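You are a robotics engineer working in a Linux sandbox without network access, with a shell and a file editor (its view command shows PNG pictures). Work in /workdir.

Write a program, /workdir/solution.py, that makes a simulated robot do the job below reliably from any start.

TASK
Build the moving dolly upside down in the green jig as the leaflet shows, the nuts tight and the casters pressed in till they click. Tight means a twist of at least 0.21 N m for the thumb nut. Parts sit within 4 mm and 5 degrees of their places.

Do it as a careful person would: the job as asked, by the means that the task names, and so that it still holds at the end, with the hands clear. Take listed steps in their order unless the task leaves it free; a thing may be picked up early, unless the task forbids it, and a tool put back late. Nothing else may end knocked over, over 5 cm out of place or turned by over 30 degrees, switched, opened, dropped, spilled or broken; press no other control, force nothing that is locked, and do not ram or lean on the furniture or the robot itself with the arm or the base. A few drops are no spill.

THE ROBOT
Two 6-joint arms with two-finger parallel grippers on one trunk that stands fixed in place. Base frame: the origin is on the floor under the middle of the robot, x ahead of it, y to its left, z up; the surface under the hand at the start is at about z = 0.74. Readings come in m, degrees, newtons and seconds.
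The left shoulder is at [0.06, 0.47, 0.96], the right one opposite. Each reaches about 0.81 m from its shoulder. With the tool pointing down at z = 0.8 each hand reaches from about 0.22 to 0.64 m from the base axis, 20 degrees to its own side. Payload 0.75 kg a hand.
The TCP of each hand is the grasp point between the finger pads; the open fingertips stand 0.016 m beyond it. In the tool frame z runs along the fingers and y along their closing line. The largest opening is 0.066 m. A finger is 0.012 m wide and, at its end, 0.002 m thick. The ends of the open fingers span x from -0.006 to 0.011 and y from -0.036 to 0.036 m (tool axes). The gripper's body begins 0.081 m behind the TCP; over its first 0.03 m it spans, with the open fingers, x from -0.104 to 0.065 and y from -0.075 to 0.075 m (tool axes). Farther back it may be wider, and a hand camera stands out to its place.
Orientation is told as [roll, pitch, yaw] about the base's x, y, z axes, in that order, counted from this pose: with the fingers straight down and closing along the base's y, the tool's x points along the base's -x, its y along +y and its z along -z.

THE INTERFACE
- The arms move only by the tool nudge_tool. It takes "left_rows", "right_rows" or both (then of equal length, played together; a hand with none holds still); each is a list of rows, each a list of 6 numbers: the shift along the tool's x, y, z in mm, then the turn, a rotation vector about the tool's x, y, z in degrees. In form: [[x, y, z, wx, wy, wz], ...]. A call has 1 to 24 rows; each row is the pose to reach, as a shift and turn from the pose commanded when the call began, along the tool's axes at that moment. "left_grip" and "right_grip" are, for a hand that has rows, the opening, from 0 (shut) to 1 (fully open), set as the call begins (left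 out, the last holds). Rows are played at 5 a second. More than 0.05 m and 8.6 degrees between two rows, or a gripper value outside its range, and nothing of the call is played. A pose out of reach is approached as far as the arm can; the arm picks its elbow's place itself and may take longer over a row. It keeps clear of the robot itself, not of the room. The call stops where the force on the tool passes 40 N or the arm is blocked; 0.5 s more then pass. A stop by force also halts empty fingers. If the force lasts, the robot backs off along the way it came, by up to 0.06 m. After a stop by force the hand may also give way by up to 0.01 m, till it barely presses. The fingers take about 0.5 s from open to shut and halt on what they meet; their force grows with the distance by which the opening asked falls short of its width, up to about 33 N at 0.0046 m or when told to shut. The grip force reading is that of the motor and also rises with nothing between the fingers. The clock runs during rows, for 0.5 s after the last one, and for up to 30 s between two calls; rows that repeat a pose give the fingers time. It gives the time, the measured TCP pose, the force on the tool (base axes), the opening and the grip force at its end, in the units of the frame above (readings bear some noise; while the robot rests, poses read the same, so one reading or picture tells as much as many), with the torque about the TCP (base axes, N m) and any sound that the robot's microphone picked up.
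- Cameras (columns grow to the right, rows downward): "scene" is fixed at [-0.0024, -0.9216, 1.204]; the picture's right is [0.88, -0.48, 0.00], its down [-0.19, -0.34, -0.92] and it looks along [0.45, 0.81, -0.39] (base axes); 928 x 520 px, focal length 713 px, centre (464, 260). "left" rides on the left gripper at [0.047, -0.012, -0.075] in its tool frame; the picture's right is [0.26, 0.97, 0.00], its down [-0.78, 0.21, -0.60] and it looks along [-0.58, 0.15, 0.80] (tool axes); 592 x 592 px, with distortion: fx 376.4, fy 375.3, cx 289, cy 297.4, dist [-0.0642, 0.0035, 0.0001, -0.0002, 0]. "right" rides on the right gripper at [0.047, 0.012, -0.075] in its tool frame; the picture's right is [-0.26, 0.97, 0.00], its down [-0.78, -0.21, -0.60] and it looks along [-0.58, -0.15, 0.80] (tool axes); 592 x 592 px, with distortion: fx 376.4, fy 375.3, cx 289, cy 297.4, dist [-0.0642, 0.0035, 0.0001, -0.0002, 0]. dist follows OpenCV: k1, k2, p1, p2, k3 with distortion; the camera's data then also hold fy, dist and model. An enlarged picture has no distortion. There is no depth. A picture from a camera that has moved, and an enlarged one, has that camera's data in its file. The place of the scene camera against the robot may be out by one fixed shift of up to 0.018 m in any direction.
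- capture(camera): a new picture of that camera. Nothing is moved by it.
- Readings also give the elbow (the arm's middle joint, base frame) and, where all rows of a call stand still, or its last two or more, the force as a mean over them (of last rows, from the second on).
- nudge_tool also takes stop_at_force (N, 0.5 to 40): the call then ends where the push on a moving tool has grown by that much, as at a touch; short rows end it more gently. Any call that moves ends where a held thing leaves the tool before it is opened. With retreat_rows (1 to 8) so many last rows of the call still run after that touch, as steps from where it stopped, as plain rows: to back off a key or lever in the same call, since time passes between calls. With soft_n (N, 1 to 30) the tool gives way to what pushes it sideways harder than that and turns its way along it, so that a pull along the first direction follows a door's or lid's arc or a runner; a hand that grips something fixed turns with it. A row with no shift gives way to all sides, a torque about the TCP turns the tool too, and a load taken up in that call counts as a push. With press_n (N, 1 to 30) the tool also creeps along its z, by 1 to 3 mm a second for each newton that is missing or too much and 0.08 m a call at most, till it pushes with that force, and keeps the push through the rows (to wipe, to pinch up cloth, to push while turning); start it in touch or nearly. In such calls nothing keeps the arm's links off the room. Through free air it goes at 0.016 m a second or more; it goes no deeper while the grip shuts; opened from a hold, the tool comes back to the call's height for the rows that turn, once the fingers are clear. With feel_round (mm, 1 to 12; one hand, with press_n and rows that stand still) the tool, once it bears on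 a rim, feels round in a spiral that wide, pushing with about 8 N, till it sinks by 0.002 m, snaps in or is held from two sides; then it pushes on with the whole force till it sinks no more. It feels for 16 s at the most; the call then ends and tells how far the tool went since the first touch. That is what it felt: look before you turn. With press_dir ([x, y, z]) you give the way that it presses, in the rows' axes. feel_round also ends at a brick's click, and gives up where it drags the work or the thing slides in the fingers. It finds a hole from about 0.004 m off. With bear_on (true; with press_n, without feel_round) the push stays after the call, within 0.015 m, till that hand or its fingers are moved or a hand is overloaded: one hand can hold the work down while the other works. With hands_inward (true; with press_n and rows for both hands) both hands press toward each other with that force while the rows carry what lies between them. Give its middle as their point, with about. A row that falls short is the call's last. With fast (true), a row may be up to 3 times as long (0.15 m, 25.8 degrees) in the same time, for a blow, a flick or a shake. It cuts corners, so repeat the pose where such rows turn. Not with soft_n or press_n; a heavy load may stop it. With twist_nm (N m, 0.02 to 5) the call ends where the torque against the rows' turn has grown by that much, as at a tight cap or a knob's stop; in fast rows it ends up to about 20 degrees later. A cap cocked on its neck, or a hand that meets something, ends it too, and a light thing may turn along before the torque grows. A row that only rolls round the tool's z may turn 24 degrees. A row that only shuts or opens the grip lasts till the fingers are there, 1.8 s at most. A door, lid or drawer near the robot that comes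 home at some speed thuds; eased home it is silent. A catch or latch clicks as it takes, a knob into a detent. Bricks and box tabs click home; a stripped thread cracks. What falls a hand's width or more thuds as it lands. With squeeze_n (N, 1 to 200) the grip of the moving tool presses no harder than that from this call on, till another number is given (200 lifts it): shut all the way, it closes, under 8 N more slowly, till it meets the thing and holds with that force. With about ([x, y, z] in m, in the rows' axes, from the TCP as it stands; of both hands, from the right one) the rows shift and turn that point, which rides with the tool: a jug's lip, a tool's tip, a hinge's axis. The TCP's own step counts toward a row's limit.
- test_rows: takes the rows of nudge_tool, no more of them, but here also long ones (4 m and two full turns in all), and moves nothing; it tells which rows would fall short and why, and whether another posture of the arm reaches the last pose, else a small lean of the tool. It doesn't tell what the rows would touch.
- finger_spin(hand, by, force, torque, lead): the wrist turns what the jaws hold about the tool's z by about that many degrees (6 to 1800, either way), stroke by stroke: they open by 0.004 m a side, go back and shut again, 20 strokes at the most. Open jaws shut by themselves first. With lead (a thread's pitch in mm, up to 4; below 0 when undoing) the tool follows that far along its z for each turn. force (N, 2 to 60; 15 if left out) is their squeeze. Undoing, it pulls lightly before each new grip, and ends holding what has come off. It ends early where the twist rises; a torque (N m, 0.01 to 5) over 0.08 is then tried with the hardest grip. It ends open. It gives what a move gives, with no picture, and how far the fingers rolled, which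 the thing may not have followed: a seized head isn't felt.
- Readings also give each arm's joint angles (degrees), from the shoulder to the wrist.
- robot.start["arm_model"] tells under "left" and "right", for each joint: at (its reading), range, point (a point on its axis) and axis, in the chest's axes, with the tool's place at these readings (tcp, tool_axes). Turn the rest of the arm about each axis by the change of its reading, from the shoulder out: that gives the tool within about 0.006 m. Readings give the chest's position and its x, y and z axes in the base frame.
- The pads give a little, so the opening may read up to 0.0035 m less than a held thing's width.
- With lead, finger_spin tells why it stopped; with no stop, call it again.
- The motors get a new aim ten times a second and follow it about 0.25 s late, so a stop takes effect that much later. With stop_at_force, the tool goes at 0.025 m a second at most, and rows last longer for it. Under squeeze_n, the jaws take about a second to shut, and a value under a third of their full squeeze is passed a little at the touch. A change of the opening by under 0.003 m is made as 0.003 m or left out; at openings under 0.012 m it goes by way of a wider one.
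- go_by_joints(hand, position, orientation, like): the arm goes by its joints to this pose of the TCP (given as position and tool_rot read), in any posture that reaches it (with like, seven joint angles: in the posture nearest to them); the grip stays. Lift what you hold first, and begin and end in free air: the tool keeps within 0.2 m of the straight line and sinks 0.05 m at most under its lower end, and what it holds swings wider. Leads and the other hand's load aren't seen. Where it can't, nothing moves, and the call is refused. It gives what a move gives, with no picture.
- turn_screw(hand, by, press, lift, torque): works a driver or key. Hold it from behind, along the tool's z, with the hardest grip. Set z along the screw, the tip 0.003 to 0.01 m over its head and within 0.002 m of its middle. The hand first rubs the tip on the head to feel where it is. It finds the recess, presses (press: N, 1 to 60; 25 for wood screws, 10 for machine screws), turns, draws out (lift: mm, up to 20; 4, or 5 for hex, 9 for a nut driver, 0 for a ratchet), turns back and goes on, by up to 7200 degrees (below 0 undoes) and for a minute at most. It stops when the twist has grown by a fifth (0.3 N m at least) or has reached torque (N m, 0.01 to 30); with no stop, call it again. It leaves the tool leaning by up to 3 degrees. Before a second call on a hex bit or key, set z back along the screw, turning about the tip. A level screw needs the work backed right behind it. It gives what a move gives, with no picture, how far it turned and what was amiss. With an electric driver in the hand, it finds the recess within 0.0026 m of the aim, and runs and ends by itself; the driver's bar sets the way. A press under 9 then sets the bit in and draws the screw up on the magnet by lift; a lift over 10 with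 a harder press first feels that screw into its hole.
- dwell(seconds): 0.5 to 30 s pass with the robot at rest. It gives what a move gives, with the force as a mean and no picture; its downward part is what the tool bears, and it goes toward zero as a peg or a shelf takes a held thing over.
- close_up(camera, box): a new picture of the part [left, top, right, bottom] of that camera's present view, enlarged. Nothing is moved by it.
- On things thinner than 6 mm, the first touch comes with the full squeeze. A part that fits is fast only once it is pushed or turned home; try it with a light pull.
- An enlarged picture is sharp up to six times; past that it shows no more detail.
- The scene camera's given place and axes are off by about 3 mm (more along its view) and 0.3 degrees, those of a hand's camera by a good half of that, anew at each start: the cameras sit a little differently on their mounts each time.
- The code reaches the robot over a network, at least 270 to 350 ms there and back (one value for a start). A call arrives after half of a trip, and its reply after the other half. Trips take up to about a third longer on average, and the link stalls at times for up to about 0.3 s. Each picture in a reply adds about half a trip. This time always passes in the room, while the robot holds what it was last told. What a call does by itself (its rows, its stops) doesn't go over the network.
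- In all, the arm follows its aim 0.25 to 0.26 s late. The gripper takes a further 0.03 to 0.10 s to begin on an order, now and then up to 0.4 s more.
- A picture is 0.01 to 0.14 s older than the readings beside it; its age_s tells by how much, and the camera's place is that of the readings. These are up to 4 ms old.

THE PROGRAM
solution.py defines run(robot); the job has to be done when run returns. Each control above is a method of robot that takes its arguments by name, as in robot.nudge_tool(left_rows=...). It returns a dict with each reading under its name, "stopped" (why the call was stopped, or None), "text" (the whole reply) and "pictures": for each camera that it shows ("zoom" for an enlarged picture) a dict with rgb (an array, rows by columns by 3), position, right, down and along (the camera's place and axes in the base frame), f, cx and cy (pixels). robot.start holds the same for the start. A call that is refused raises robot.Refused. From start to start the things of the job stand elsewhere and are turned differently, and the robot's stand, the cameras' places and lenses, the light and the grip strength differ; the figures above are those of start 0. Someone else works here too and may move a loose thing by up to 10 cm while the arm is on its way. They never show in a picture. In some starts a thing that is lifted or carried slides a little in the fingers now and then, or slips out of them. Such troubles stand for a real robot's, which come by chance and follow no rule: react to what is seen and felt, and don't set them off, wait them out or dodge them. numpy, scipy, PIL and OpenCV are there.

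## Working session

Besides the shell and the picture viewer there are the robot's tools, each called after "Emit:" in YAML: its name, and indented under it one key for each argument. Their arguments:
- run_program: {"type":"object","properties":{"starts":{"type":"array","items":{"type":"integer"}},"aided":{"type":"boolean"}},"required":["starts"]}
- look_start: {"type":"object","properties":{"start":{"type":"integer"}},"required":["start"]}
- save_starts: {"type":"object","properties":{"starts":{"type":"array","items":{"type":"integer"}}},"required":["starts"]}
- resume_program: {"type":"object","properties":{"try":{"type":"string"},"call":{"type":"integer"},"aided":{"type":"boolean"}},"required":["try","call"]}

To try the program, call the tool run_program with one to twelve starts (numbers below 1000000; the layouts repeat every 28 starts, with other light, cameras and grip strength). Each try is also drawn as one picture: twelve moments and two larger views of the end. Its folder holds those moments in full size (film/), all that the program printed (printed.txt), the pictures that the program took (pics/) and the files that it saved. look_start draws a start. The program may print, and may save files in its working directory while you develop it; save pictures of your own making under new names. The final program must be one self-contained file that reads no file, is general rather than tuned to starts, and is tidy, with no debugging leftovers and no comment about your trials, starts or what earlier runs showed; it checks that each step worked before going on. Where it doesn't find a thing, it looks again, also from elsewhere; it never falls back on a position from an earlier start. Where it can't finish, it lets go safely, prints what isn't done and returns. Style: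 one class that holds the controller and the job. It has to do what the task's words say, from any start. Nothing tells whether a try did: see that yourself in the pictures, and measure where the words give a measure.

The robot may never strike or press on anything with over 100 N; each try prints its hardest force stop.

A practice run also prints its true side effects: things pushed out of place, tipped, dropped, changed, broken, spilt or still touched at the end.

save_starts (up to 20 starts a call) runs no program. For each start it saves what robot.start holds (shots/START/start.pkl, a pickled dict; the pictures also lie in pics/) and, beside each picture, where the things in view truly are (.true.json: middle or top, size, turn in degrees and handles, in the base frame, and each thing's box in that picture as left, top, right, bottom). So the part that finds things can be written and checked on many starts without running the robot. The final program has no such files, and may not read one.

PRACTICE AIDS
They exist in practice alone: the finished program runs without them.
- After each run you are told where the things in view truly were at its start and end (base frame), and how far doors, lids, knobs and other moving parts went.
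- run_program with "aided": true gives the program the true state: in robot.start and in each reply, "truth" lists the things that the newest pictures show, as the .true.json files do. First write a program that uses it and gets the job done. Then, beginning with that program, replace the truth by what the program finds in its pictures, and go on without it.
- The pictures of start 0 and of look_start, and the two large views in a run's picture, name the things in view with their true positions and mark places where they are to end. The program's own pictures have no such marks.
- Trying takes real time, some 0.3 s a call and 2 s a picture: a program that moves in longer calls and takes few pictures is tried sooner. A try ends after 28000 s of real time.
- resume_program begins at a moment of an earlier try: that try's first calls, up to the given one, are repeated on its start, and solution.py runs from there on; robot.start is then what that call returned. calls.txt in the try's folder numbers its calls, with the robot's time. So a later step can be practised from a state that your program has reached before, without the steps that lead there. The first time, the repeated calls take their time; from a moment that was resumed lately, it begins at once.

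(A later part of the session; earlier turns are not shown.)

Emit:
run_program:
  starts: [14,15,16,17,18,19,20,21,22,23,24,25]

```text
start 14: the program ran to its end; ended at 924 s after 455 calls; force stops 0; side effects: none; picture: runs/034_start14/film.png
truly, at the start (base frame, m): middle slat middle [0.615, -0.063, 0.759], turned 1.0 degrees; carpeted rail middle [0.391, -0.295, 0.767], turned -100.0 degrees; long board middle [0.444, 0.142, 0.749], turned -1.0 degrees; carpeted rail middle [0.394, 0.342, 0.767], turned -80.0 degrees; long board middle [0.579, 0.227, 0.749], turned 0.0 degrees; washer middle [0.36, -0.492, 0.759], turned -90.0 degrees; washer middle [0.415, -0.49, 0.759], turned -106.0 degrees; washer middle [0.464, -0.495, 0.753], turned -93.0 degrees; washer middle [0.54, -0.493, 0.757], turned -90.0 degrees; thumb nut middle [0.567, -0.307, 0.747], turned -116.0 degrees; caster middle [0.292, -0.182, 0.755], turned 149.0 degrees; thumb nut middle [0.603, -0.242, 0.747], turned 147.0 degrees; caster middle [0.682, -0.38, 0.755], turned -121.0 degrees; thumb nut middle [0.732, -0.461, 0.747], turned 100.0 degrees; caster middle [0.5, -0.439, 0.755], turned 49.0 degrees; thumb nut middle [0.654, -0.467, 0.747], turned 1.0 degrees
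truly, at the end (base frame, m): middle slat middle [0.445, -0.077, 0.771], turned -90.0 degrees; carpeted rail middle [0.445, -0.177, 0.779], turned -90.0 degrees; long board middle [0.523, -0.078, 0.783], turned -90.0 degrees; carpeted rail middle [0.445, 0.022, 0.779], turned 90.0 degrees; long board middle [0.367, -0.078, 0.783], turned -90.0 degrees; washer middle [0.524, -0.177, 0.793], turned -37.0 degrees; washer middle [0.415, -0.49, 0.759], turned -106.0 degrees; washer middle [0.367, 0.022, 0.793], turned 88.0 degrees; washer middle [0.523, 0.022, 0.793], turned -116.0 degrees; thumb nut middle [0.567, -0.307, 0.747], turned -116.0 degrees; caster middle [0.292, -0.182, 0.755], turned 149.0 degrees; thumb nut middle [0.603, -0.242, 0.747], turned 147.0 degrees; caster middle [0.682, -0.38, 0.755], turned -121.0 degrees; thumb nut middle [0.732, -0.461, 0.747], turned 100.0 degrees; caster middle [0.5, -0.439, 0.755], turned 49.0 degrees; thumb nut middle [0.654, -0.467, 0.747], turned 1.0 degrees
Stopped because a washer is not to be found. Not done: the washers; the nuts; the casters.

start 15: the program did not end by itself; ended at 199 s after 81 calls; force stops 0; side effects: none; picture: runs/034_start15/film.png
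truly, at the start (base frame, m): middle slat middle [0.661, -0.096, 0.759], turned 1.0 degrees; carpeted rail middle [0.46, -0.261, 0.767], turned -90.0 degrees; long board middle [0.486, 0.226, 0.749], turned 2.0 degrees; carpeted rail middle [0.435, 0.414, 0.767], turned -110.0 degrees; long board middle [0.524, 0.301, 0.749], turned 180.0 degrees; washer middle [0.41, -0.442, 0.757], turned -90.0 degrees; washer middle [0.47, -0.442, 0.757], turned -90.0 degrees; washer middle [0.548, -0.444, 0.753], turned -85.0 degrees; washer middle [0.59, -0.442, 0.757], turned -90.0 degrees; thumb nut middle [0.76, -0.44, 0.747], turned 16.0 degrees; caster middle [0.372, -0.373, 0.776], turned 37.0 degrees; thumb nut middle [0.351, -0.434, 0.747], turned -52.0 degrees; caster middle [0.347, -0.117, 0.755], turned -47.0 degrees; thumb nut middle [0.664, -0.253, 0.747], turned -72.0 degrees; caster middle [0.546, -0.393, 0.755], turned 48.0 degrees; thumb nut middle [0.763, -0.382, 0.747], turned 18.0 degrees
truly, at the end (base frame, m): middle slat middle [0.661, -0.096, 0.759], turned 1.0 degrees; carpeted rail middle [0.46, -0.261, 0.767], turned -90.0 degrees; long board middle [0.486, 0.226, 0.749], turned 2.0 degrees; carpeted rail middle [0.435, 0.414, 0.767], turned -110.0 degrees; long board middle [0.524, 0.301, 0.749], turned 180.0 degrees; washer middle [0.41, -0.442, 0.757], turned -90.0 degrees; washer middle [0.47, -0.442, 0.757], turned -90.0 degrees; washer middle [0.548, -0.444, 0.753], turned -85.0 degrees; washer middle [0.59, -0.442, 0.757], turned -90.0 degrees; thumb nut middle [0.76, -0.44, 0.747], turned 16.0 degrees; caster middle [0.372, -0.373, 0.776], turned 37.0 degrees; thumb nut middle [0.351, -0.434, 0.747], turned -52.0 degrees; caster middle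 [0.347, -0.117, 0.755], turned -47.0 degrees; thumb nut middle [0.664, -0.253, 0.747], turned -72.0 degrees; caster middle [0.546, -0.393, 0.755], turned 48.0 degrees; thumb nut middle [0.763, -0.382, 0.747], turned 18.0 degrees

start 16: the program ran to its end; ended at 1853 s after 787 calls; force stops 0; side effects: none; picture: runs/034_start16/film.png
truly, at the start (base frame, m): middle slat middle [0.62, -0.102, 0.759], turned -6.0 degrees; carpeted rail middle [0.387, -0.291, 0.767], turned -91.0 degrees; long board middle [0.482, 0.132, 0.749], turned 3.0 degrees; carpeted rail middle [0.398, 0.349, 0.767], turned -90.0 degrees; long board middle [0.584, 0.237, 0.749], turned -170.0 degrees; washer middle [0.36, -0.493, 0.757], turned -90.0 degrees; washer middle [0.42, -0.493, 0.757], turned -90.0 degrees; washer middle [0.48, -0.493, 0.757], turned -90.0 degrees; washer middle [0.54, -0.493, 0.757], turned -85.0 degrees; thumb nut middle [0.29, -0.16, 0.747], turned -29.0 degrees; caster middle [0.624, -0.396, 0.755], turned -25.0 degrees; thumb nut middle [0.644, -0.462, 0.747], turned 8.0 degrees; caster middle [0.4, -0.356, 0.759], turned 26.0 degrees; thumb nut middle [0.326, -0.456, 0.747], turned 58.0 degrees; caster middle [0.618, -0.292, 0.755], turned -51.0 degrees; thumb nut middle [0.535, -0.331, 0.747], turned -128.0 degrees
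truly, at the end (base frame, m): middle slat middle [0.445, -0.077, 0.771], turned -90.0 degrees; carpeted rail middle [0.446, -0.177, 0.779], turned -90.0 degrees; long board middle [0.523, -0.077, 0.783], turned -89.0 degrees; carpeted rail middle [0.444, 0.022, 0.779], turned 90.0 degrees; long board middle [0.366, -0.077, 0.783], turned 91.0 degrees; washer middle [0.366, 0.023, 0.793], turned 120.0 degrees; washer middle [0.368, -0.177, 0.793], turned 43.0 degrees; washer middle [0.522, 0.022, 0.793], turned -89.0 degrees; thumb nut middle [0.522, 0.022, 0.801], turned -44.0 degrees; caster middle [0.525, -0.223, 0.808], turned -90.0 degrees; thumb nut middle [0.524, -0.177, 0.801], turned 31.0 degrees; caster middle [0.365, 0.061, 0.808], turned -89.0 degrees; thumb nut middle [0.368, -0.177, 0.801], turned 70.0 degrees; caster middle [0.52, 0.061, 0.808], turned -90.0 degrees; thumb nut middle [0.366, 0.023, 0.801], turned -151.0 degrees; caster middle [0.368, -0.223, 0.808], turned -91.0 degrees

start 17: the program ran to its end; ended at 2608 s after 1080 calls; force stops 0; side effects: none; picture: runs/034_start17/film.png
truly, at the start (base frame, m): middle slat middle [0.611, -0.095, 0.759], turned 0.0 degrees; carpeted rail middle [0.383, -0.298, 0.767], turned -90.0 degrees; long board middle [0.484, 0.129, 0.749], turned -4.0 degrees; carpeted rail middle [0.55, 0.315, 0.767], turned -91.0 degrees; long board middle [0.473, 0.232, 0.749], turned 2.0 degrees; washer middle [0.376, -0.493, 0.753], turned -78.0 degrees; washer middle [0.42, -0.492, 0.757], turned -90.0 degrees; washer middle [0.48, -0.492, 0.757], turned -90.0 degrees; washer middle [0.54, -0.492, 0.757], turned -90.0 degrees; thumb nut middle [0.301, -0.235, 0.747], turned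 -178.0 degrees; caster middle [0.669, -0.395, 0.755], turned -35.0 degrees; thumb nut middle [0.472, -0.457, 0.747], turned 32.0 degrees; caster middle [0.27, -0.404, 0.755], turned -44.0 degrees; thumb nut middle [0.618, -0.5, 0.747], turned -82.0 degrees; caster middle [0.506, -0.311, 0.759], turned 13.0 degrees; thumb nut middle [0.618, -0.293, 0.747], turned 178.0 degrees
truly, at the end (base frame, m): middle slat middle [0.445, -0.077, 0.771], turned -90.0 degrees; carpeted rail middle [0.446, -0.177, 0.779], turned -90.0 degrees; long board middle [0.523, -0.078, 0.783], turned -89.0 degrees; carpeted rail middle [0.445, 0.023, 0.779], turned 90.0 degrees; long board middle [0.366, -0.076, 0.783], turned -90.0 degrees; washer middle [0.367, 0.023, 0.793], turned -23.0 degrees; washer middle [0.368, -0.176, 0.793], turned -30.0 degrees; washer middle [0.523, -0.177, 0.793], turned -38.0 degrees; washer middle [0.522, 0.022, 0.793], turned -90.0 degrees; thumb nut middle [0.523, 0.022, 0.801], turned -118.0 degrees; caster middle [0.367, -0.222, 0.808], turned -90.0 degrees; thumb nut middle [0.367, 0.023, 0.801], turned 25.0 degrees; caster middle [0.366, 0.062, 0.808], turned -90.0 degrees; thumb nut middle [0.368, -0.177, 0.801], turned -74.0 degrees; caster middle [0.522, 0.061, 0.808], turned -89.0 degrees; thumb nut middle [0.524, -0.177, 0.801], turned 179.0 degrees
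/workdir/dev/job.py:1736: UserWarning: Gimbal lock detected. Setting third angle to zero since it is not possible to uniquely determine all angles.
  self.note("fetch", thing.kind, arm.name, grip, width, ends[0])

start 18: the program ran to its end; ended at 2144 s after 827 calls; force stops 0; side effects: none; picture: runs/034_start18/film.png
truly, at the start (base frame, m): middle slat middle [0.621, -0.077, 0.759], turned 0.0 degrees; carpeted rail middle [0.396, -0.299, 0.767], turned -100.0 degrees; long board middle [0.471, 0.145, 0.749], turned 0.0 degrees; carpeted rail middle [0.47, 0.312, 0.767], turned -79.0 degrees; long board middle [0.45, 0.212, 0.749], turned 0.0 degrees; washer middle [0.36, -0.492, 0.757], turned -90.0 degrees; washer middle [0.42, -0.492, 0.757], turned -90.0 degrees; washer middle [0.48, -0.492, 0.757], turned -90.0 degrees; washer middle [0.523, -0.489, 0.753], turned -86.0 degrees; thumb nut middle [0.603, -0.282, 0.747], turned -27.0 degrees; caster middle [0.304, -0.471, 0.755], turned -113.0 degrees; thumb nut middle [0.589, -0.337, 0.747], turned -144.0 degrees; caster middle [0.288, -0.401, 0.755], turned 177.0 degrees; thumb nut middle [0.6, -0.225, 0.747], turned 141.0 degrees; caster middle [0.693, -0.341, 0.755], turned 71.0 degrees; thumb nut middle [0.606, -0.454, 0.747], turned 92.0 degrees
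truly, at the end (base frame, m): middle slat middle [0.445, -0.078, 0.771], turned 90.0 degrees; carpeted rail middle [0.446, -0.177, 0.779], turned -90.0 degrees; long board middle [0.522, -0.077, 0.783], turned -90.0 degrees; carpeted rail middle [0.445, 0.023, 0.779], turned 89.0 degrees; long board middle [0.367, -0.077, 0.783], turned 90.0 degrees; washer middle [0.366, 0.023, 0.793], turned 119.0 degrees; washer middle [0.368, -0.177, 0.793], turned -74.0 degrees; washer middle [0.522, 0.022, 0.793], turned 140.0 degrees; thumb nut middle [0.367, 0.023, 0.801], turned -43.0 degrees; caster middle [0.368, -0.223, 0.808], turned -90.0 degrees; thumb nut middle [0.524, -0.177, 0.801], turned -148.0 degrees; caster middle [0.366, 0.061, 0.808], turned -90.0 degrees; thumb nut middle [0.523, 0.022, 0.801], turned 66.0 degrees; caster middle [0.521, 0.061, 0.808], turned -89.0 degrees; thumb nut middle [0.368, -0.177, 0.801], turned 142.0 degrees; caster middle [0.523, -0.223, 0.808], turned -90.0 degrees

start 19: the program ran to its end; ended at 1023 s after 462 calls; force stops 0; side effects: none; picture: runs/034_start19/film.png
truly, at the start (base frame, m): middle slat middle [0.613, -0.1, 0.759], turned -3.0 degrees; carpeted rail middle [0.405, -0.304, 0.767], turned -89.0 degrees; long board middle [0.557, 0.134, 0.749], turned -2.0 degrees; carpeted rail middle [0.465, 0.364, 0.767], turned -119.0 degrees; long board middle [0.474, 0.229, 0.749], turned -1.0 degrees; washer middle [0.36, -0.493, 0.757], turned -90.0 degrees; washer middle [0.42, -0.493, 0.757], turned -90.0 degrees; washer middle [0.464, -0.496, 0.753], turned -95.0 degrees; washer middle [0.54, -0.493, 0.757], turned -90.0 degrees; thumb nut middle [0.711, -0.493, 0.747], turned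 -95.0 degrees; caster middle [0.292, -0.213, 0.755], turned -22.0 degrees; thumb nut middle [0.66, -0.375, 0.747], turned -70.0 degrees; caster middle [0.287, -0.375, 0.755], turned 167.0 degrees; thumb nut middle [0.46, -0.456, 0.747], turned 68.0 degrees; caster middle [0.443, -0.211, 0.771], turned 79.0 degrees; thumb nut middle [0.733, -0.426, 0.747], turned -52.0 degrees
truly, at the end (base frame, m): middle slat middle [0.445, -0.077, 0.771], turned -90.0 degrees; carpeted rail middle [0.446, -0.177, 0.779], turned -90.0 degrees; long board middle [0.523, -0.078, 0.783], turned -90.0 degrees; carpeted rail middle [0.444, 0.022, 0.779], turned 90.0 degrees; long board middle [0.367, -0.078, 0.783], turned 91.0 degrees; washer middle [0.36, -0.493, 0.757], turned -90.0 degrees; washer middle [0.42, -0.493, 0.757], turned -90.0 degrees; washer middle [0.464, -0.496, 0.753], turned -95.0 degrees; washer middle [0.522, 0.022, 0.793], turned -179.0 degrees; thumb nut middle [0.711, -0.493, 0.747], turned -95.0 degrees; caster middle [0.292, -0.213, 0.755], turned -22.0 degrees; thumb nut middle [0.66, -0.375, 0.747], turned -70.0 degrees; caster middle [0.286, -0.375, 0.755], turned 167.0 degrees; thumb nut middle [0.46, -0.456, 0.747], turned 68.0 degrees; caster middle [0.564, -0.395, 0.776], turned 58.0 degrees; thumb nut middle [0.733, -0.426, 0.747], turned -52.0 degrees
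Stopped because the fingers missed the washer. Not done: the washers; the nuts; the casters.

start 20: the program ran to its end; ended at 2515 s after 981 calls; force stops 0; side effects: none; picture: runs/034_start20/film.png
truly, at the start (base frame, m): middle slat middle [0.613, -0.081, 0.759], turned -2.0 degrees; carpeted rail middle [0.402, -0.322, 0.767], turned -93.0 degrees; long board middle [0.431, 0.131, 0.749], turned 3.0 degrees; carpeted rail middle [0.498, 0.315, 0.767], turned -101.0 degrees; long board middle [0.469, 0.216, 0.749], turned 2.0 degrees; washer middle [0.36, -0.493, 0.757], turned -90.0 degrees; washer middle [0.42, -0.493, 0.757], turned -90.0 degrees; washer middle [0.48, -0.493, 0.757], turned -90.0 degrees; washer middle [0.54, -0.493, 0.757], turned -90.0 degrees; thumb nut middle [0.617, -0.259, 0.747], turned -141.0 degrees; caster middle [0.302, -0.494, 0.755], turned 166.0 degrees; thumb nut middle [0.687, -0.372, 0.747], turned 45.0 degrees; caster middle [0.29, -0.234, 0.757], turned 130.0 degrees; thumb nut middle [0.55, -0.283, 0.747], turned -123.0 degrees; caster middle [0.489, -0.449, 0.756], turned 36.0 degrees; thumb nut middle [0.667, -0.448, 0.747], turned 71.0 degrees
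truly, at the end (base frame, m): middle slat middle [0.445, -0.077, 0.771], turned 90.0 degrees; carpeted rail middle [0.446, -0.177, 0.779], turned -90.0 degrees; long board middle [0.523, -0.078, 0.783], turned 91.0 degrees; carpeted rail middle [0.444, 0.022, 0.779], turned 90.0 degrees; long board middle [0.368, -0.077, 0.783], turned 91.0 degrees; washer middle [0.366, 0.021, 0.793], turned 158.0 degrees; washer middle [0.524, -0.178, 0.793], turned -1.0 degrees; washer middle [0.522, 0.022, 0.793], turned -90.0 degrees; washer middle [0.368, -0.177, 0.793], turned 72.0 degrees; thumb nut middle [0.522, 0.022, 0.801], turned 144.0 degrees; caster middle [0.525, -0.223, 0.808], turned -90.0 degrees; thumb nut middle [0.524, -0.177, 0.801], turned 33.0 degrees; caster middle [0.521, 0.06, 0.808], turned -90.0 degrees; thumb nut middle [0.366, 0.022, 0.801], turned -5.0 degrees; caster middle [0.366, 0.061, 0.808], turned -90.0 degrees; thumb nut middle [0.368, -0.177, 0.801], turned 63.0 degrees

start 21: the program ran to its end; ended at 1828 s after 799 calls; force stops 0; side effects: none; picture: runs/034_start21/film.png
truly, at the start (base frame, m): middle slat middle [0.619, -0.107, 0.759], turned -2.0 degrees; carpeted rail middle [0.375, -0.319, 0.767], turned -95.0 degrees; long board middle [0.445, 0.145, 0.749], turned -3.0 degrees; carpeted rail middle [0.483, 0.318, 0.767], turned -91.0 degrees; long board middle [0.534, 0.23, 0.749], turned 1.0 degrees; washer middle [0.36, -0.492, 0.757], turned -90.0 degrees; washer middle [0.42, -0.492, 0.757], turned -90.0 degrees; washer middle [0.48, -0.492, 0.757], turned -90.0 degrees; washer middle [0.54, -0.492, 0.757], turned -90.0 degrees; thumb nut middle [0.289, -0.236, 0.747], turned 42.0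 degrees; caster middle [0.679, -0.478, 0.755], turned 21.0 degrees; thumb nut middle [0.516, -0.303, 0.747], turned 109.0 degrees; caster middle [0.603, -0.475, 0.755], turned -17.0 degrees; thumb nut middle [0.622, -0.398, 0.747], turned 87.0 degrees; caster middle [0.699, -0.378, 0.755], turned -30.0 degrees; thumb nut middle [0.478, -0.45, 0.747], turned 10.0 degrees
truly, at the end (base frame, m): middle slat middle [0.445, -0.077, 0.771], turned -90.0 degrees; carpeted rail middle [0.446, -0.177, 0.779], turned -90.0 degrees; long board middle [0.522, -0.078, 0.783], turned -89.0 degrees; carpeted rail middle [0.444, 0.022, 0.779], turned 90.0 degrees; long board middle [0.367, -0.078, 0.783], turned -90.0 degrees; washer middle [0.366, 0.022, 0.793], turned 88.0 degrees; washer middle [0.367, -0.177, 0.793], turned -25.0 degrees; washer middle [0.523, -0.177, 0.793], turned -15.0 degrees; washer middle [0.521, 0.022, 0.793], turned -133.0 degrees; thumb nut middle [0.366, 0.022, 0.801], turned -81.0 degrees; caster middle [0.367, -0.223, 0.808], turned -90.0 degrees; thumb nut middle [0.522, 0.022, 0.801], turned 144.0 degrees; caster middle [0.524, -0.223, 0.808], turned -90.0 degrees; thumb nut middle [0.524, -0.177, 0.801], turned 105.0 degrees; caster middle [0.366, 0.061, 0.808], turned -90.0 degrees; thumb nut middle [0.368, -0.177, 0.801], turned 69.0 degrees

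start 22: the program ran to its end; ended at 2146 s after 917 calls; force stops 0; side effects: none; picture: runs/034_start22/film.png
truly, at the start (base frame, m): middle slat middle [0.632, -0.063, 0.759], turned 4.0 degrees; carpeted rail middle [0.379, -0.294, 0.767], turned -98.0 degrees; long board middle [0.454, 0.145, 0.749], turned 177.0 degrees; carpeted rail middle [0.434, 0.303, 0.767], turned -87.0 degrees; long board middle [0.46, 0.225, 0.749], turned 0.0 degrees; washer middle [0.36, -0.493, 0.757], turned -90.0 degrees; washer middle [0.42, -0.493, 0.757], turned -90.0 degrees; washer middle [0.48, -0.493, 0.757], turned -90.0 degrees; washer middle [0.54, -0.493, 0.757], turned -90.0 degrees; thumb nut middle [0.557, -0.327, 0.747], turned 120.0 degrees; caster middle [0.615, -0.412, 0.755], turned 107.0 degrees; thumb nut middle [0.519, -0.454, 0.747], turned -180.0 degrees; caster middle [0.3, -0.071, 0.755], turned 164.0 degrees; thumb nut middle [0.362, -0.445, 0.747], turned -63.0 degrees; caster middle [0.595, -0.222, 0.757], turned -43.0 degrees; thumb nut middle [0.709, -0.452, 0.747], turned 85.0 degrees
truly, at the end (base frame, m): middle slat middle [0.445, -0.078, 0.771], turned 90.0 degrees; carpeted rail middle [0.446, -0.178, 0.779], turned -90.0 degrees; long board middle [0.523, -0.078, 0.783], turned 91.0 degrees; carpeted rail middle [0.444, 0.022, 0.779], turned 90.0 degrees; long board middle [0.367, -0.078, 0.783], turned -90.0 degrees; washer middle [0.366, 0.021, 0.793], turned 157.0 degrees; washer middle [0.368, -0.177, 0.793], turned -65.0 degrees; washer middle [0.522, 0.022, 0.793], turned -62.0 degrees; thumb nut middle [0.522, 0.021, 0.801], turned 70.0 degrees; caster middle [0.525, -0.223, 0.808], turned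 -90.0 degrees; thumb nut middle [0.524, -0.178, 0.801], turned 174.0 degrees; caster middle [0.521, 0.061, 0.808], turned -90.0 degrees; thumb nut middle [0.366, 0.022, 0.801], turned -113.0 degrees; caster middle [0.366, 0.06, 0.808], turned -90.0 degrees; thumb nut middle [0.368, -0.178, 0.801], turned 68.0 degrees; caster middle [0.368, -0.224, 0.808], turned -90.0 degrees

start 23: the program ran to its end; ended at 1759 s after 838 calls; force stops 0; side effects: none; picture: runs/034_start23/film.png
truly, at the start (base frame, m): middle slat middle [0.655, -0.106, 0.759], turned -2.0 degrees; carpeted rail middle [0.459, -0.313, 0.767], turned -90.0 degrees; long board middle [0.469, 0.14, 0.749], turned 7.0 degrees; carpeted rail middle [0.42, 0.348, 0.767], turned -89.0 degrees; long board middle [0.478, 0.231, 0.749], turned -2.0 degrees; washer middle [0.36, -0.493, 0.757], turned -90.0 degrees; washer middle [0.42, -0.493, 0.757], turned -90.0 degrees; washer middle [0.48, -0.493, 0.757], turned -90.0 degrees; washer middle [0.54, -0.493, 0.757], turned -90.0 degrees; thumb nut middle [0.563, -0.456, 0.747], turned 32.0 degrees; caster middle [0.544, -0.265, 0.759], turned 15.0 degrees; thumb nut middle [0.582, -0.544, 0.747], turned -167.0 degrees; caster middle [0.312, -0.292, 0.755], turned 6.0 degrees; thumb nut middle [0.285, -0.47, 0.747], turned 153.0 degrees; caster middle [0.648, -0.337, 0.755], turned -125.0 degrees; thumb nut middle [0.613, -0.251, 0.747], turned 173.0 degrees
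truly, at the end (base frame, m): middle slat middle [0.445, -0.078, 0.771], turned -90.0 degrees; carpeted rail middle [0.446, -0.178, 0.779], turned -90.0 degrees; long board middle [0.523, -0.078, 0.783], turned -90.0 degrees; carpeted rail middle [0.446, 0.022, 0.779], turned 90.0 degrees; long board middle [0.368, -0.078, 0.783], turned -91.0 degrees; washer middle [0.368, 0.022, 0.793], turned 103.0 degrees; washer middle [0.524, -0.178, 0.793], turned -1.0 degrees; washer middle [0.524, 0.022, 0.793], turned -113.0 degrees; washer middle [0.38, 0.068, 0.793], turned -45.0 degrees; thumb nut middle [0.563, -0.456, 0.747], turned 32.0 degrees; caster middle [0.544, -0.265, 0.759], turned 15.0 degrees; thumb nut middle [0.582, -0.544, 0.747], turned -167.0 degrees; caster middle [0.312, -0.292, 0.755], turned 6.0 degrees; thumb nut middle [0.285, -0.47, 0.747], turned 153.0 degrees; caster middle [0.648, -0.337, 0.755], turned -125.0 degrees; thumb nut middle [0.613, -0.251, 0.747], turned 173.0 degrees
Stopped because a washer is not to be found. Not done: the washers; the nuts; the casters.

start 24: the program ran to its end; ended at 2902 s after 1451 calls; force stops 1, the hardest at 45 N; side effects: dolly caster3 is still touched; picture: runs/034_start24/film.png
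truly, at the start (base frame, m): middle slat middle [0.613, -0.075, 0.759], turned 1.0 degrees; carpeted rail middle [0.413, -0.284, 0.767], turned -90.0 degrees; long board middle [0.447, 0.136, 0.749], turned 0.0 degrees; carpeted rail middle [0.482, 0.364, 0.767], turned -46.0 degrees; long board middle [0.56, 0.218, 0.749], turned 176.0 degrees; washer middle [0.36, -0.493, 0.757], turned -90.0 degrees; washer middle [0.42, -0.493, 0.757], turned -90.0 degrees; washer middle [0.48, -0.493, 0.757], turned -90.0 degrees; washer middle [0.54, -0.493, 0.757], turned -90.0 degrees; thumb nut middle [0.596, -0.297, 0.747], turned -98.0 degrees; caster middle [0.318, -0.437, 0.755], turned -113.0 degrees; thumb nut middle [0.452, -0.452, 0.747], turned -171.0 degrees; caster middle [0.496, -0.376, 0.776], turned -99.0 degrees; thumb nut middle [0.585, -0.229, 0.747], turned 139.0 degrees; caster middle [0.776, -0.448, 0.755], turned 130.0 degrees; thumb nut middle [0.661, -0.417, 0.747], turned 85.0 degrees
truly, at the end (base frame, m): middle slat middle [0.631, -0.062, 0.759], turned 3.0 degrees; carpeted rail middle [0.444, -0.177, 0.779], turned -90.0 degrees; long board middle [0.344, 0.255, 0.749], turned 90.0 degrees; carpeted rail middle [0.482, 0.364, 0.767], turned -46.0 degrees; long board middle [0.56, 0.218, 0.749], turned 176.0 degrees; washer middle [0.36, -0.493, 0.757], turned -90.0 degrees; washer middle [0.42, -0.493, 0.757], turned -90.0 degrees; washer middle [0.48, -0.493, 0.757], turned -90.0 degrees; washer middle [0.541, -0.494, 0.757], turned -90.0 degrees; thumb nut middle [0.596, -0.297, 0.747], turned -98.0 degrees; caster middle [0.601, -0.181, 0.756], turned 179.0 degrees; thumb nut middle [0.413, -0.433, 0.747], turned -179.0 degrees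; caster middle [0.458, -0.438, 0.759], turned 151.0 degrees; thumb nut middle [0.602, -0.427, 0.753], turned -166.0 degrees; caster middle [0.776, -0.448, 0.755], turned 130.0 degrees; thumb nut middle [0.661, -0.417, 0.747], turned 85.0 degrees
dev timeout

start 25: the program ran to its end; ended at 2110 s after 940 calls; force stops 0; side effects: none; picture: runs/034_start25/film.png
truly, at the start (base frame, m): middle slat middle [0.621, -0.085, 0.759], turned -6.0 degrees; carpeted rail middle [0.441, -0.32, 0.767], turned -92.0 degrees; long board middle [0.473, 0.149, 0.749], turned 2.0 degrees; carpeted rail middle [0.439, 0.321, 0.767], turned 78.0 degrees; long board middle [0.449, 0.221, 0.749], turned 0.0 degrees; washer middle [0.36, -0.493, 0.757], turned -90.0 degrees; washer middle [0.436, -0.494, 0.753], turned -97.0 degrees; washer middle [0.48, -0.493, 0.757], turned -90.0 degrees; washer middle [0.54, -0.493, 0.757], turned -90.0 degrees; thumb nut middle [0.654, -0.482, 0.747], turned 113.0 degrees; caster middle [0.28, -0.533, 0.755], turned 31.0 degrees; thumb nut middle [0.594, -0.469, 0.747], turned -90.0 degrees; caster middle [0.33, -0.274, 0.755], turned 90.0 degrees; thumb nut middle [0.59, -0.325, 0.747], turned 69.0 degrees; caster middle [0.394, -0.452, 0.755], turned 67.0 degrees; thumb nut middle [0.731, -0.337, 0.747], turned 72.0 degrees
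truly, at the end (base frame, m): middle slat middle [0.445, -0.077, 0.771], turned 90.0 degrees; carpeted rail middle [0.446, -0.177, 0.779], turned -90.0 degrees; long board middle [0.523, -0.077, 0.783], turned -89.0 degrees; carpeted rail middle [0.445, 0.023, 0.779], turned -90.0 degrees; long board middle [0.367, -0.077, 0.783], turned 91.0 degrees; washer middle [0.367, 0.023, 0.793], turned 175.0 degrees; washer middle [0.368, -0.178, 0.793], turned -96.0 degrees; washer middle [0.524, -0.177, 0.793], turned -78.0 degrees; washer middle [0.523, 0.022, 0.793], turned -75.0 degrees; thumb nut middle [0.368, -0.177, 0.801], turned 175.0 degrees; caster middle [0.525, -0.223, 0.808], turned -90.0 degrees; thumb nut middle [0.524, -0.177, 0.801], turned -77.0 degrees; caster middle [0.369, -0.222, 0.808], turned -90.0 degrees; thumb nut middle [0.523, 0.022, 0.801], turned -13.0 degrees; caster middle [0.366, 0.062, 0.808], turned -90.0 degrees; thumb nut middle [0.367, 0.023, 0.801], turned 106.0 degrees
```

```bash
cd /workdir; dev/sm 034 | cut -c1-1500; tail -5 runs/034_start15/log.txt | cut -c1-150; tail -5 runs/034_start15/printed.txt; tail -3 runs/034_start15/calls.txt | cut -c1-200
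```

```text
== 034_start14
64|134 MARK survey; +rail; +slat; 138|296 !rail does not lie in its place; +rail; 186|392 MARK lay_bars; +board; 235|500 !board is not where it was; +board; 304|630 MARK lay_boards; 304|630 clear caster <-68.1 -363.0 14.3 | -81.1 -9.1 -143.4>; +washer; +washer; +washer; 
== 034_start15

== 034_start16
104|253 MARK survey; +rail; +slat; +rail; 190|431 MARK lay_bars; +board; +board; 263|587 MARK lay_boards; +washer; +washer; +washer; +washer; 350|751 MARK lay_washers; 372|799 !nut is not on its stud; +nut; +nut; +nut; +nut; 620|1512 MARK screw_nuts; ~snap; +caster; ~snap; +caster; ~snap; +caster; ~snap; +caster; 786|1848 MARK press_casters; 
== 034_start17
64|131 MARK survey; 64|131 clear caster <60.6 -249.7 17.4 | -86.6 -21.0 12.7>; 64|131 clear rail <-62.7 -221.2 -0.2 | -0.1 -0.1 -0.2>; 64|131 !rail cannot be cleared away; 64|131 clear caster <93.6 -224.1 16.1 | 88.8 7.1 49.0>; 64|131 clear nut <171.9 -216.0 7.3 | 0.3 -0.4 15.2>; 80|195 !caster was hemmed in; 144|352 !caster was hemmed in; 180|441 !caster does not go in; +rail; +slat; +rail; 314|739 MARK lay_bars; 344|822 !right arm was stopped: held thing left tool; commanded pose i; 362|869 !right arm was stopped: held thing left tool; commanded pose i; +board; +board; 423|1009 MARK lay_boards; +washer; +washer; 501|1167 !washer does not lie in its place; +washer; +washer; 547|1253 MARK lay_washers; +nut; +nut; +nut; +nut; 794|1992 MARK screw_nuts; ~snap; +caster; ~snap; +caster; ~snap; +caster; 1024|2483 !caster does not go in; ~snap; +caster; 1079|2602 MARK press_casters; 
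== 034_start18
65|137 MARK survey; +rail; +slat; +rail; 170|395 MARK lay_bars; +board; 214|507 !board is not where it was; +board; 258|605 MARK lay_boards; +washer; +washer; +washer; +washer; 342|795 MARK lay_washers; +nut; +nut; +nut; +nut; 594|1587 MARK screw_nuts; ~snap; +caster; ~snap; +caster; ~snap; +caster; ~snap; +caster; 826|2138 MARK press_casters; 
== 034_start19
64|137 MARK survey; 64|137 clear caster <-6.6 -147.8 24.6 | 4.8 53.2 77.6>; +rail; +slat; +rail; 160|347 MARK lay_bars; +board; +board; 236|505 MARK lay_boards; 265|563 !washer does not lie in its place; 296|628 !washer is not seen in fingers; 301|638 !left arm was stopped: held thing left tool; commanded pose is; 331|698 !washer does not lie in its place; 351|755 !fingers missed washer; 383|827 !washer does not lie in its place; 403|883 !fingers missed washer; 439|957 !washer does not lie in its place; 459|1013 !fingers missed washer; 
== 034_start20
116|284 MARK survey; +rail; +slat; +rail; 232|564 MARK lay_bars; +board; +board; 305|737 MARK lay_boards; 316|772 !right arm was stopped: held thing left tool; commanded pose i; 383|930 !a washer is not to be found; +washer; +washer; +washer; 469|1129 clear caster <31.4 -360.5 14.6 | 85.4 8.2 36.3>; +washer; 508|1225 MARK lay_washers; +nut; +nut; +nut; +nut; 753|1971 MARK screw_nuts; ~snap; +caster; ~snap; +caster; ~snap; +caster; ~snap; +caster; 980|2508 MARK press_casters; 
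== 034_start21
64|136 MARK survey; +rail; +slat; +rail; 137|299 MARK lay_bars; +board; +board; 208|453 MARK lay_boards; +washer; +washer; +washer; +washer; 290|609 MARK lay_washers; +nut; +nut; +nut; +nut; 553|1306 MARK screw_nuts; ~snap; +caster; ~snap; +caster; 675|1567 !caster is not where it was; ~snap; +caster; ~snap; +caster; 798|1822 MARK press_casters; 
== 034_start22
64|138 MARK survey; +rail; +slat; +rail; 171|370 MARK lay_bars; +board; +board; 246|535 MARK lay_boards; 262|571 !washer does not go in; +washer; +washer; +washer; +washer; 370|790 MARK lay_washers; +nut; +nut; +nut; +nut; 622|1508 MARK screw_nuts; ~snap; +caster; 693|1665 !right arm was stopped: held thing left tool; commanded pose ; ~snap; +caster; 778|1844 !right arm was stopped: held thing left tool; commanded pose ; ~snap; +caster; ~snap; +caster; 916|2140 MARK press_casters; 
== 034_start23
64|138 MARK survey; +rail; +slat; +rail; 152|344 MARK lay_bars; +board; +board; 223|501 MARK lay_boards; 243|544 !washer does not go in; 381|839 !a washer is not to be found; +washer; +washer; +washer; 488|1049 !washer is not where it was; 553|1178 !a washer is not to be found; 582|1239 !washer is not where it was; 647|1364 !a washer is not to be found; 676|1424 !washer is not where it was; 741|1554 !a washer is not to be found; 770|1617 !washer is not where it was; 835|1747 !a washer is not to be found; 
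== 034_start24
116|259 MARK survey; +rail; 136|301 clear caster <-111.4 -361.8 15.5 | 93.1 -0.3 -112.8>; 225|463 !caster does not go in; 315|634 !caster does not go in; 355|729 clear caster <130.9 -361.2 16.3 | 93.8 -2.7 -96.0>; 387|805 !caster does not go in; 477|972 !caster does not go in; 573|1155 !caster does not go in; 581|1174 !right arm was stopped: force on tool passed its limit at 45 ; 597|1211 !fingers missed caster; 597|1211 !fingers missed caster; 613|1248 !fingers missed slat; 621|1265 clear board <1.2 213.7 -0.5 | -0.4 -0.1 -0.5>; 637|1295 clear caster <164.2 -132.1 14.5 | 47.8 19.5 -177.3>; 637|1295 clear nut <140.8 -151.5 8.1 | 3.9 -2.3 -20.6>; 675|1379 !caster was hemmed in; 774|1560 !caster does not go in; 815|1654 clear caster <73.9 -398.2 23.5 | 71.5 42.0 86.9>; 907|1828 !caster does not go in; 997|1996 !caster does not go in; 1087|2163 !caster does not go in; 1178|2336 !caster does not go in; 1268|2507 !caster does not go in; 1268|2507 !caster does not go in; 1284|2546 clear board <73.9 217.7 -0.1 | -0.2 -0.1 0.1>; 1301|2583 clear caster <161.8 -130.3 14.4 | 55.9 19.2 176.5>; 1304|2593 !caster is not where it was; 1387|2745 !caster does not go in; 1431|2851 clear caster <60.4 -273.5 16.9 | 93.2 0.2 165.4>; 1433|2856 !caster is not where it was; 
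== 034_start25
71|178 MARK survey; +rail; +slat; +rail; 164|348 MARK lay_bars; +board; +board; 274|558 MARK lay_boards; 294|599 !washer does not go in; +washer; +washer; 368|737 !washer does not lie in its place; 397|793 !washer does not lie in its place; +washer; +washer; 443|875 MARK lay_washers; +nut; +nut; +nut; +nut; 707|1615 MARK screw_nuts; ~snap; +caster; ~snap; +caster; ~snap; +caster; 875|1967 !right arm was stopped: held thing left tool; commanded pose ; ~snap; +caster; 939|2104 MARK press_casters; 
  73  171.8 c26 near caster 0.18 <409.9 -173.0 54.1 | -118.2 29.4 -56.3>
  73  171.8 c27 locate caster 0.18 <409.9 -173.0 54.1 | -118.2 29.4 -56.3>
  73  171.8 c30 locate caster 0.20 <450.4 -166.0 28.2 | -124.8 -41.6 40.1>
  81  198.2 c31 refit caster 0.18 490 <409.9 -173.0 54.1 | -118.2 29.4 -56.3> [0.2 0.1 -1.4 | 0.55 -4.25 -3.42]
  81  198.2 c31 near caster 0.18 <409.9 -173.0 54.1 | -118.2 29.4 -56.3>
79 194.9 s capture
80 198.2 s nudge_tool
81 198.5 s capture
```

```bash
cd /workdir; ls; ls dev dev/src; wc -l dev/src/*.py; ls runs | tail -30; df -h . | tail -1
```

```text
cal.pkl
ck
dev
m.png
m1.png
m2.png
m_1.png
m_10.png
m_7.png
m_8.png
pics
runs
shots
solution.py
start0
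dev:
__pycache__
an1.py
an2.py
an3.py
an4.py
an5.py
an6.py
an7.py
an8.py
base0.py
cast0.py
cast1.py
cast2.py
ck.py
col1.py
ctx.sh
det1.py
det2.py
det3.py
det4.py
dims1.py
dims2.py
disc.py
disc2.py
disc3.py
dry.py
dry2.py
ed.py
fing.py
fing2.py
fing3.py
fing4.py
harness.py
hold1.py
hold2.py
hold3.py
hold4.py
jit.py
jit2.py
job.py
kin.py
leaf0.py
leaf1.py
lg
mk.py
mont.py
ov.py
plan0.py
plot.py
recal.py
show.py
sm
sol_bars.py
sol_casters.py
sol_full.py
src
src_032
src_034
src_bak1
stiff.py
taps.py
taps2.py
trk0.py
u.py
vs.py
why.py

dev/src:
a_geometry.py
b_parts.py
c_vision.py
d_arm.py
e_class.py
   169 dev/src/a_geometry.py
    82 dev/src/b_parts.py
   463 dev/src/c_vision.py
   348 dev/src/d_arm.py
  1059 dev/src/e_class.py
  2121 total
026_start1
027_start1
028_start1
029_start1
030_start1
031_start1
032_start0
032_start1
032_start10
032_start11
032_start2
032_start3
032_start5
032_start6
032_start7
032_start8
033_start10
033_start7
034_start14
034_start15
034_start16
034_start17
034_start18
034_start19
034_start20
034_start21
034_start22
034_start23
034_start24
034_start25
/dev/vda        252G  8.2G   73G  11% /
```

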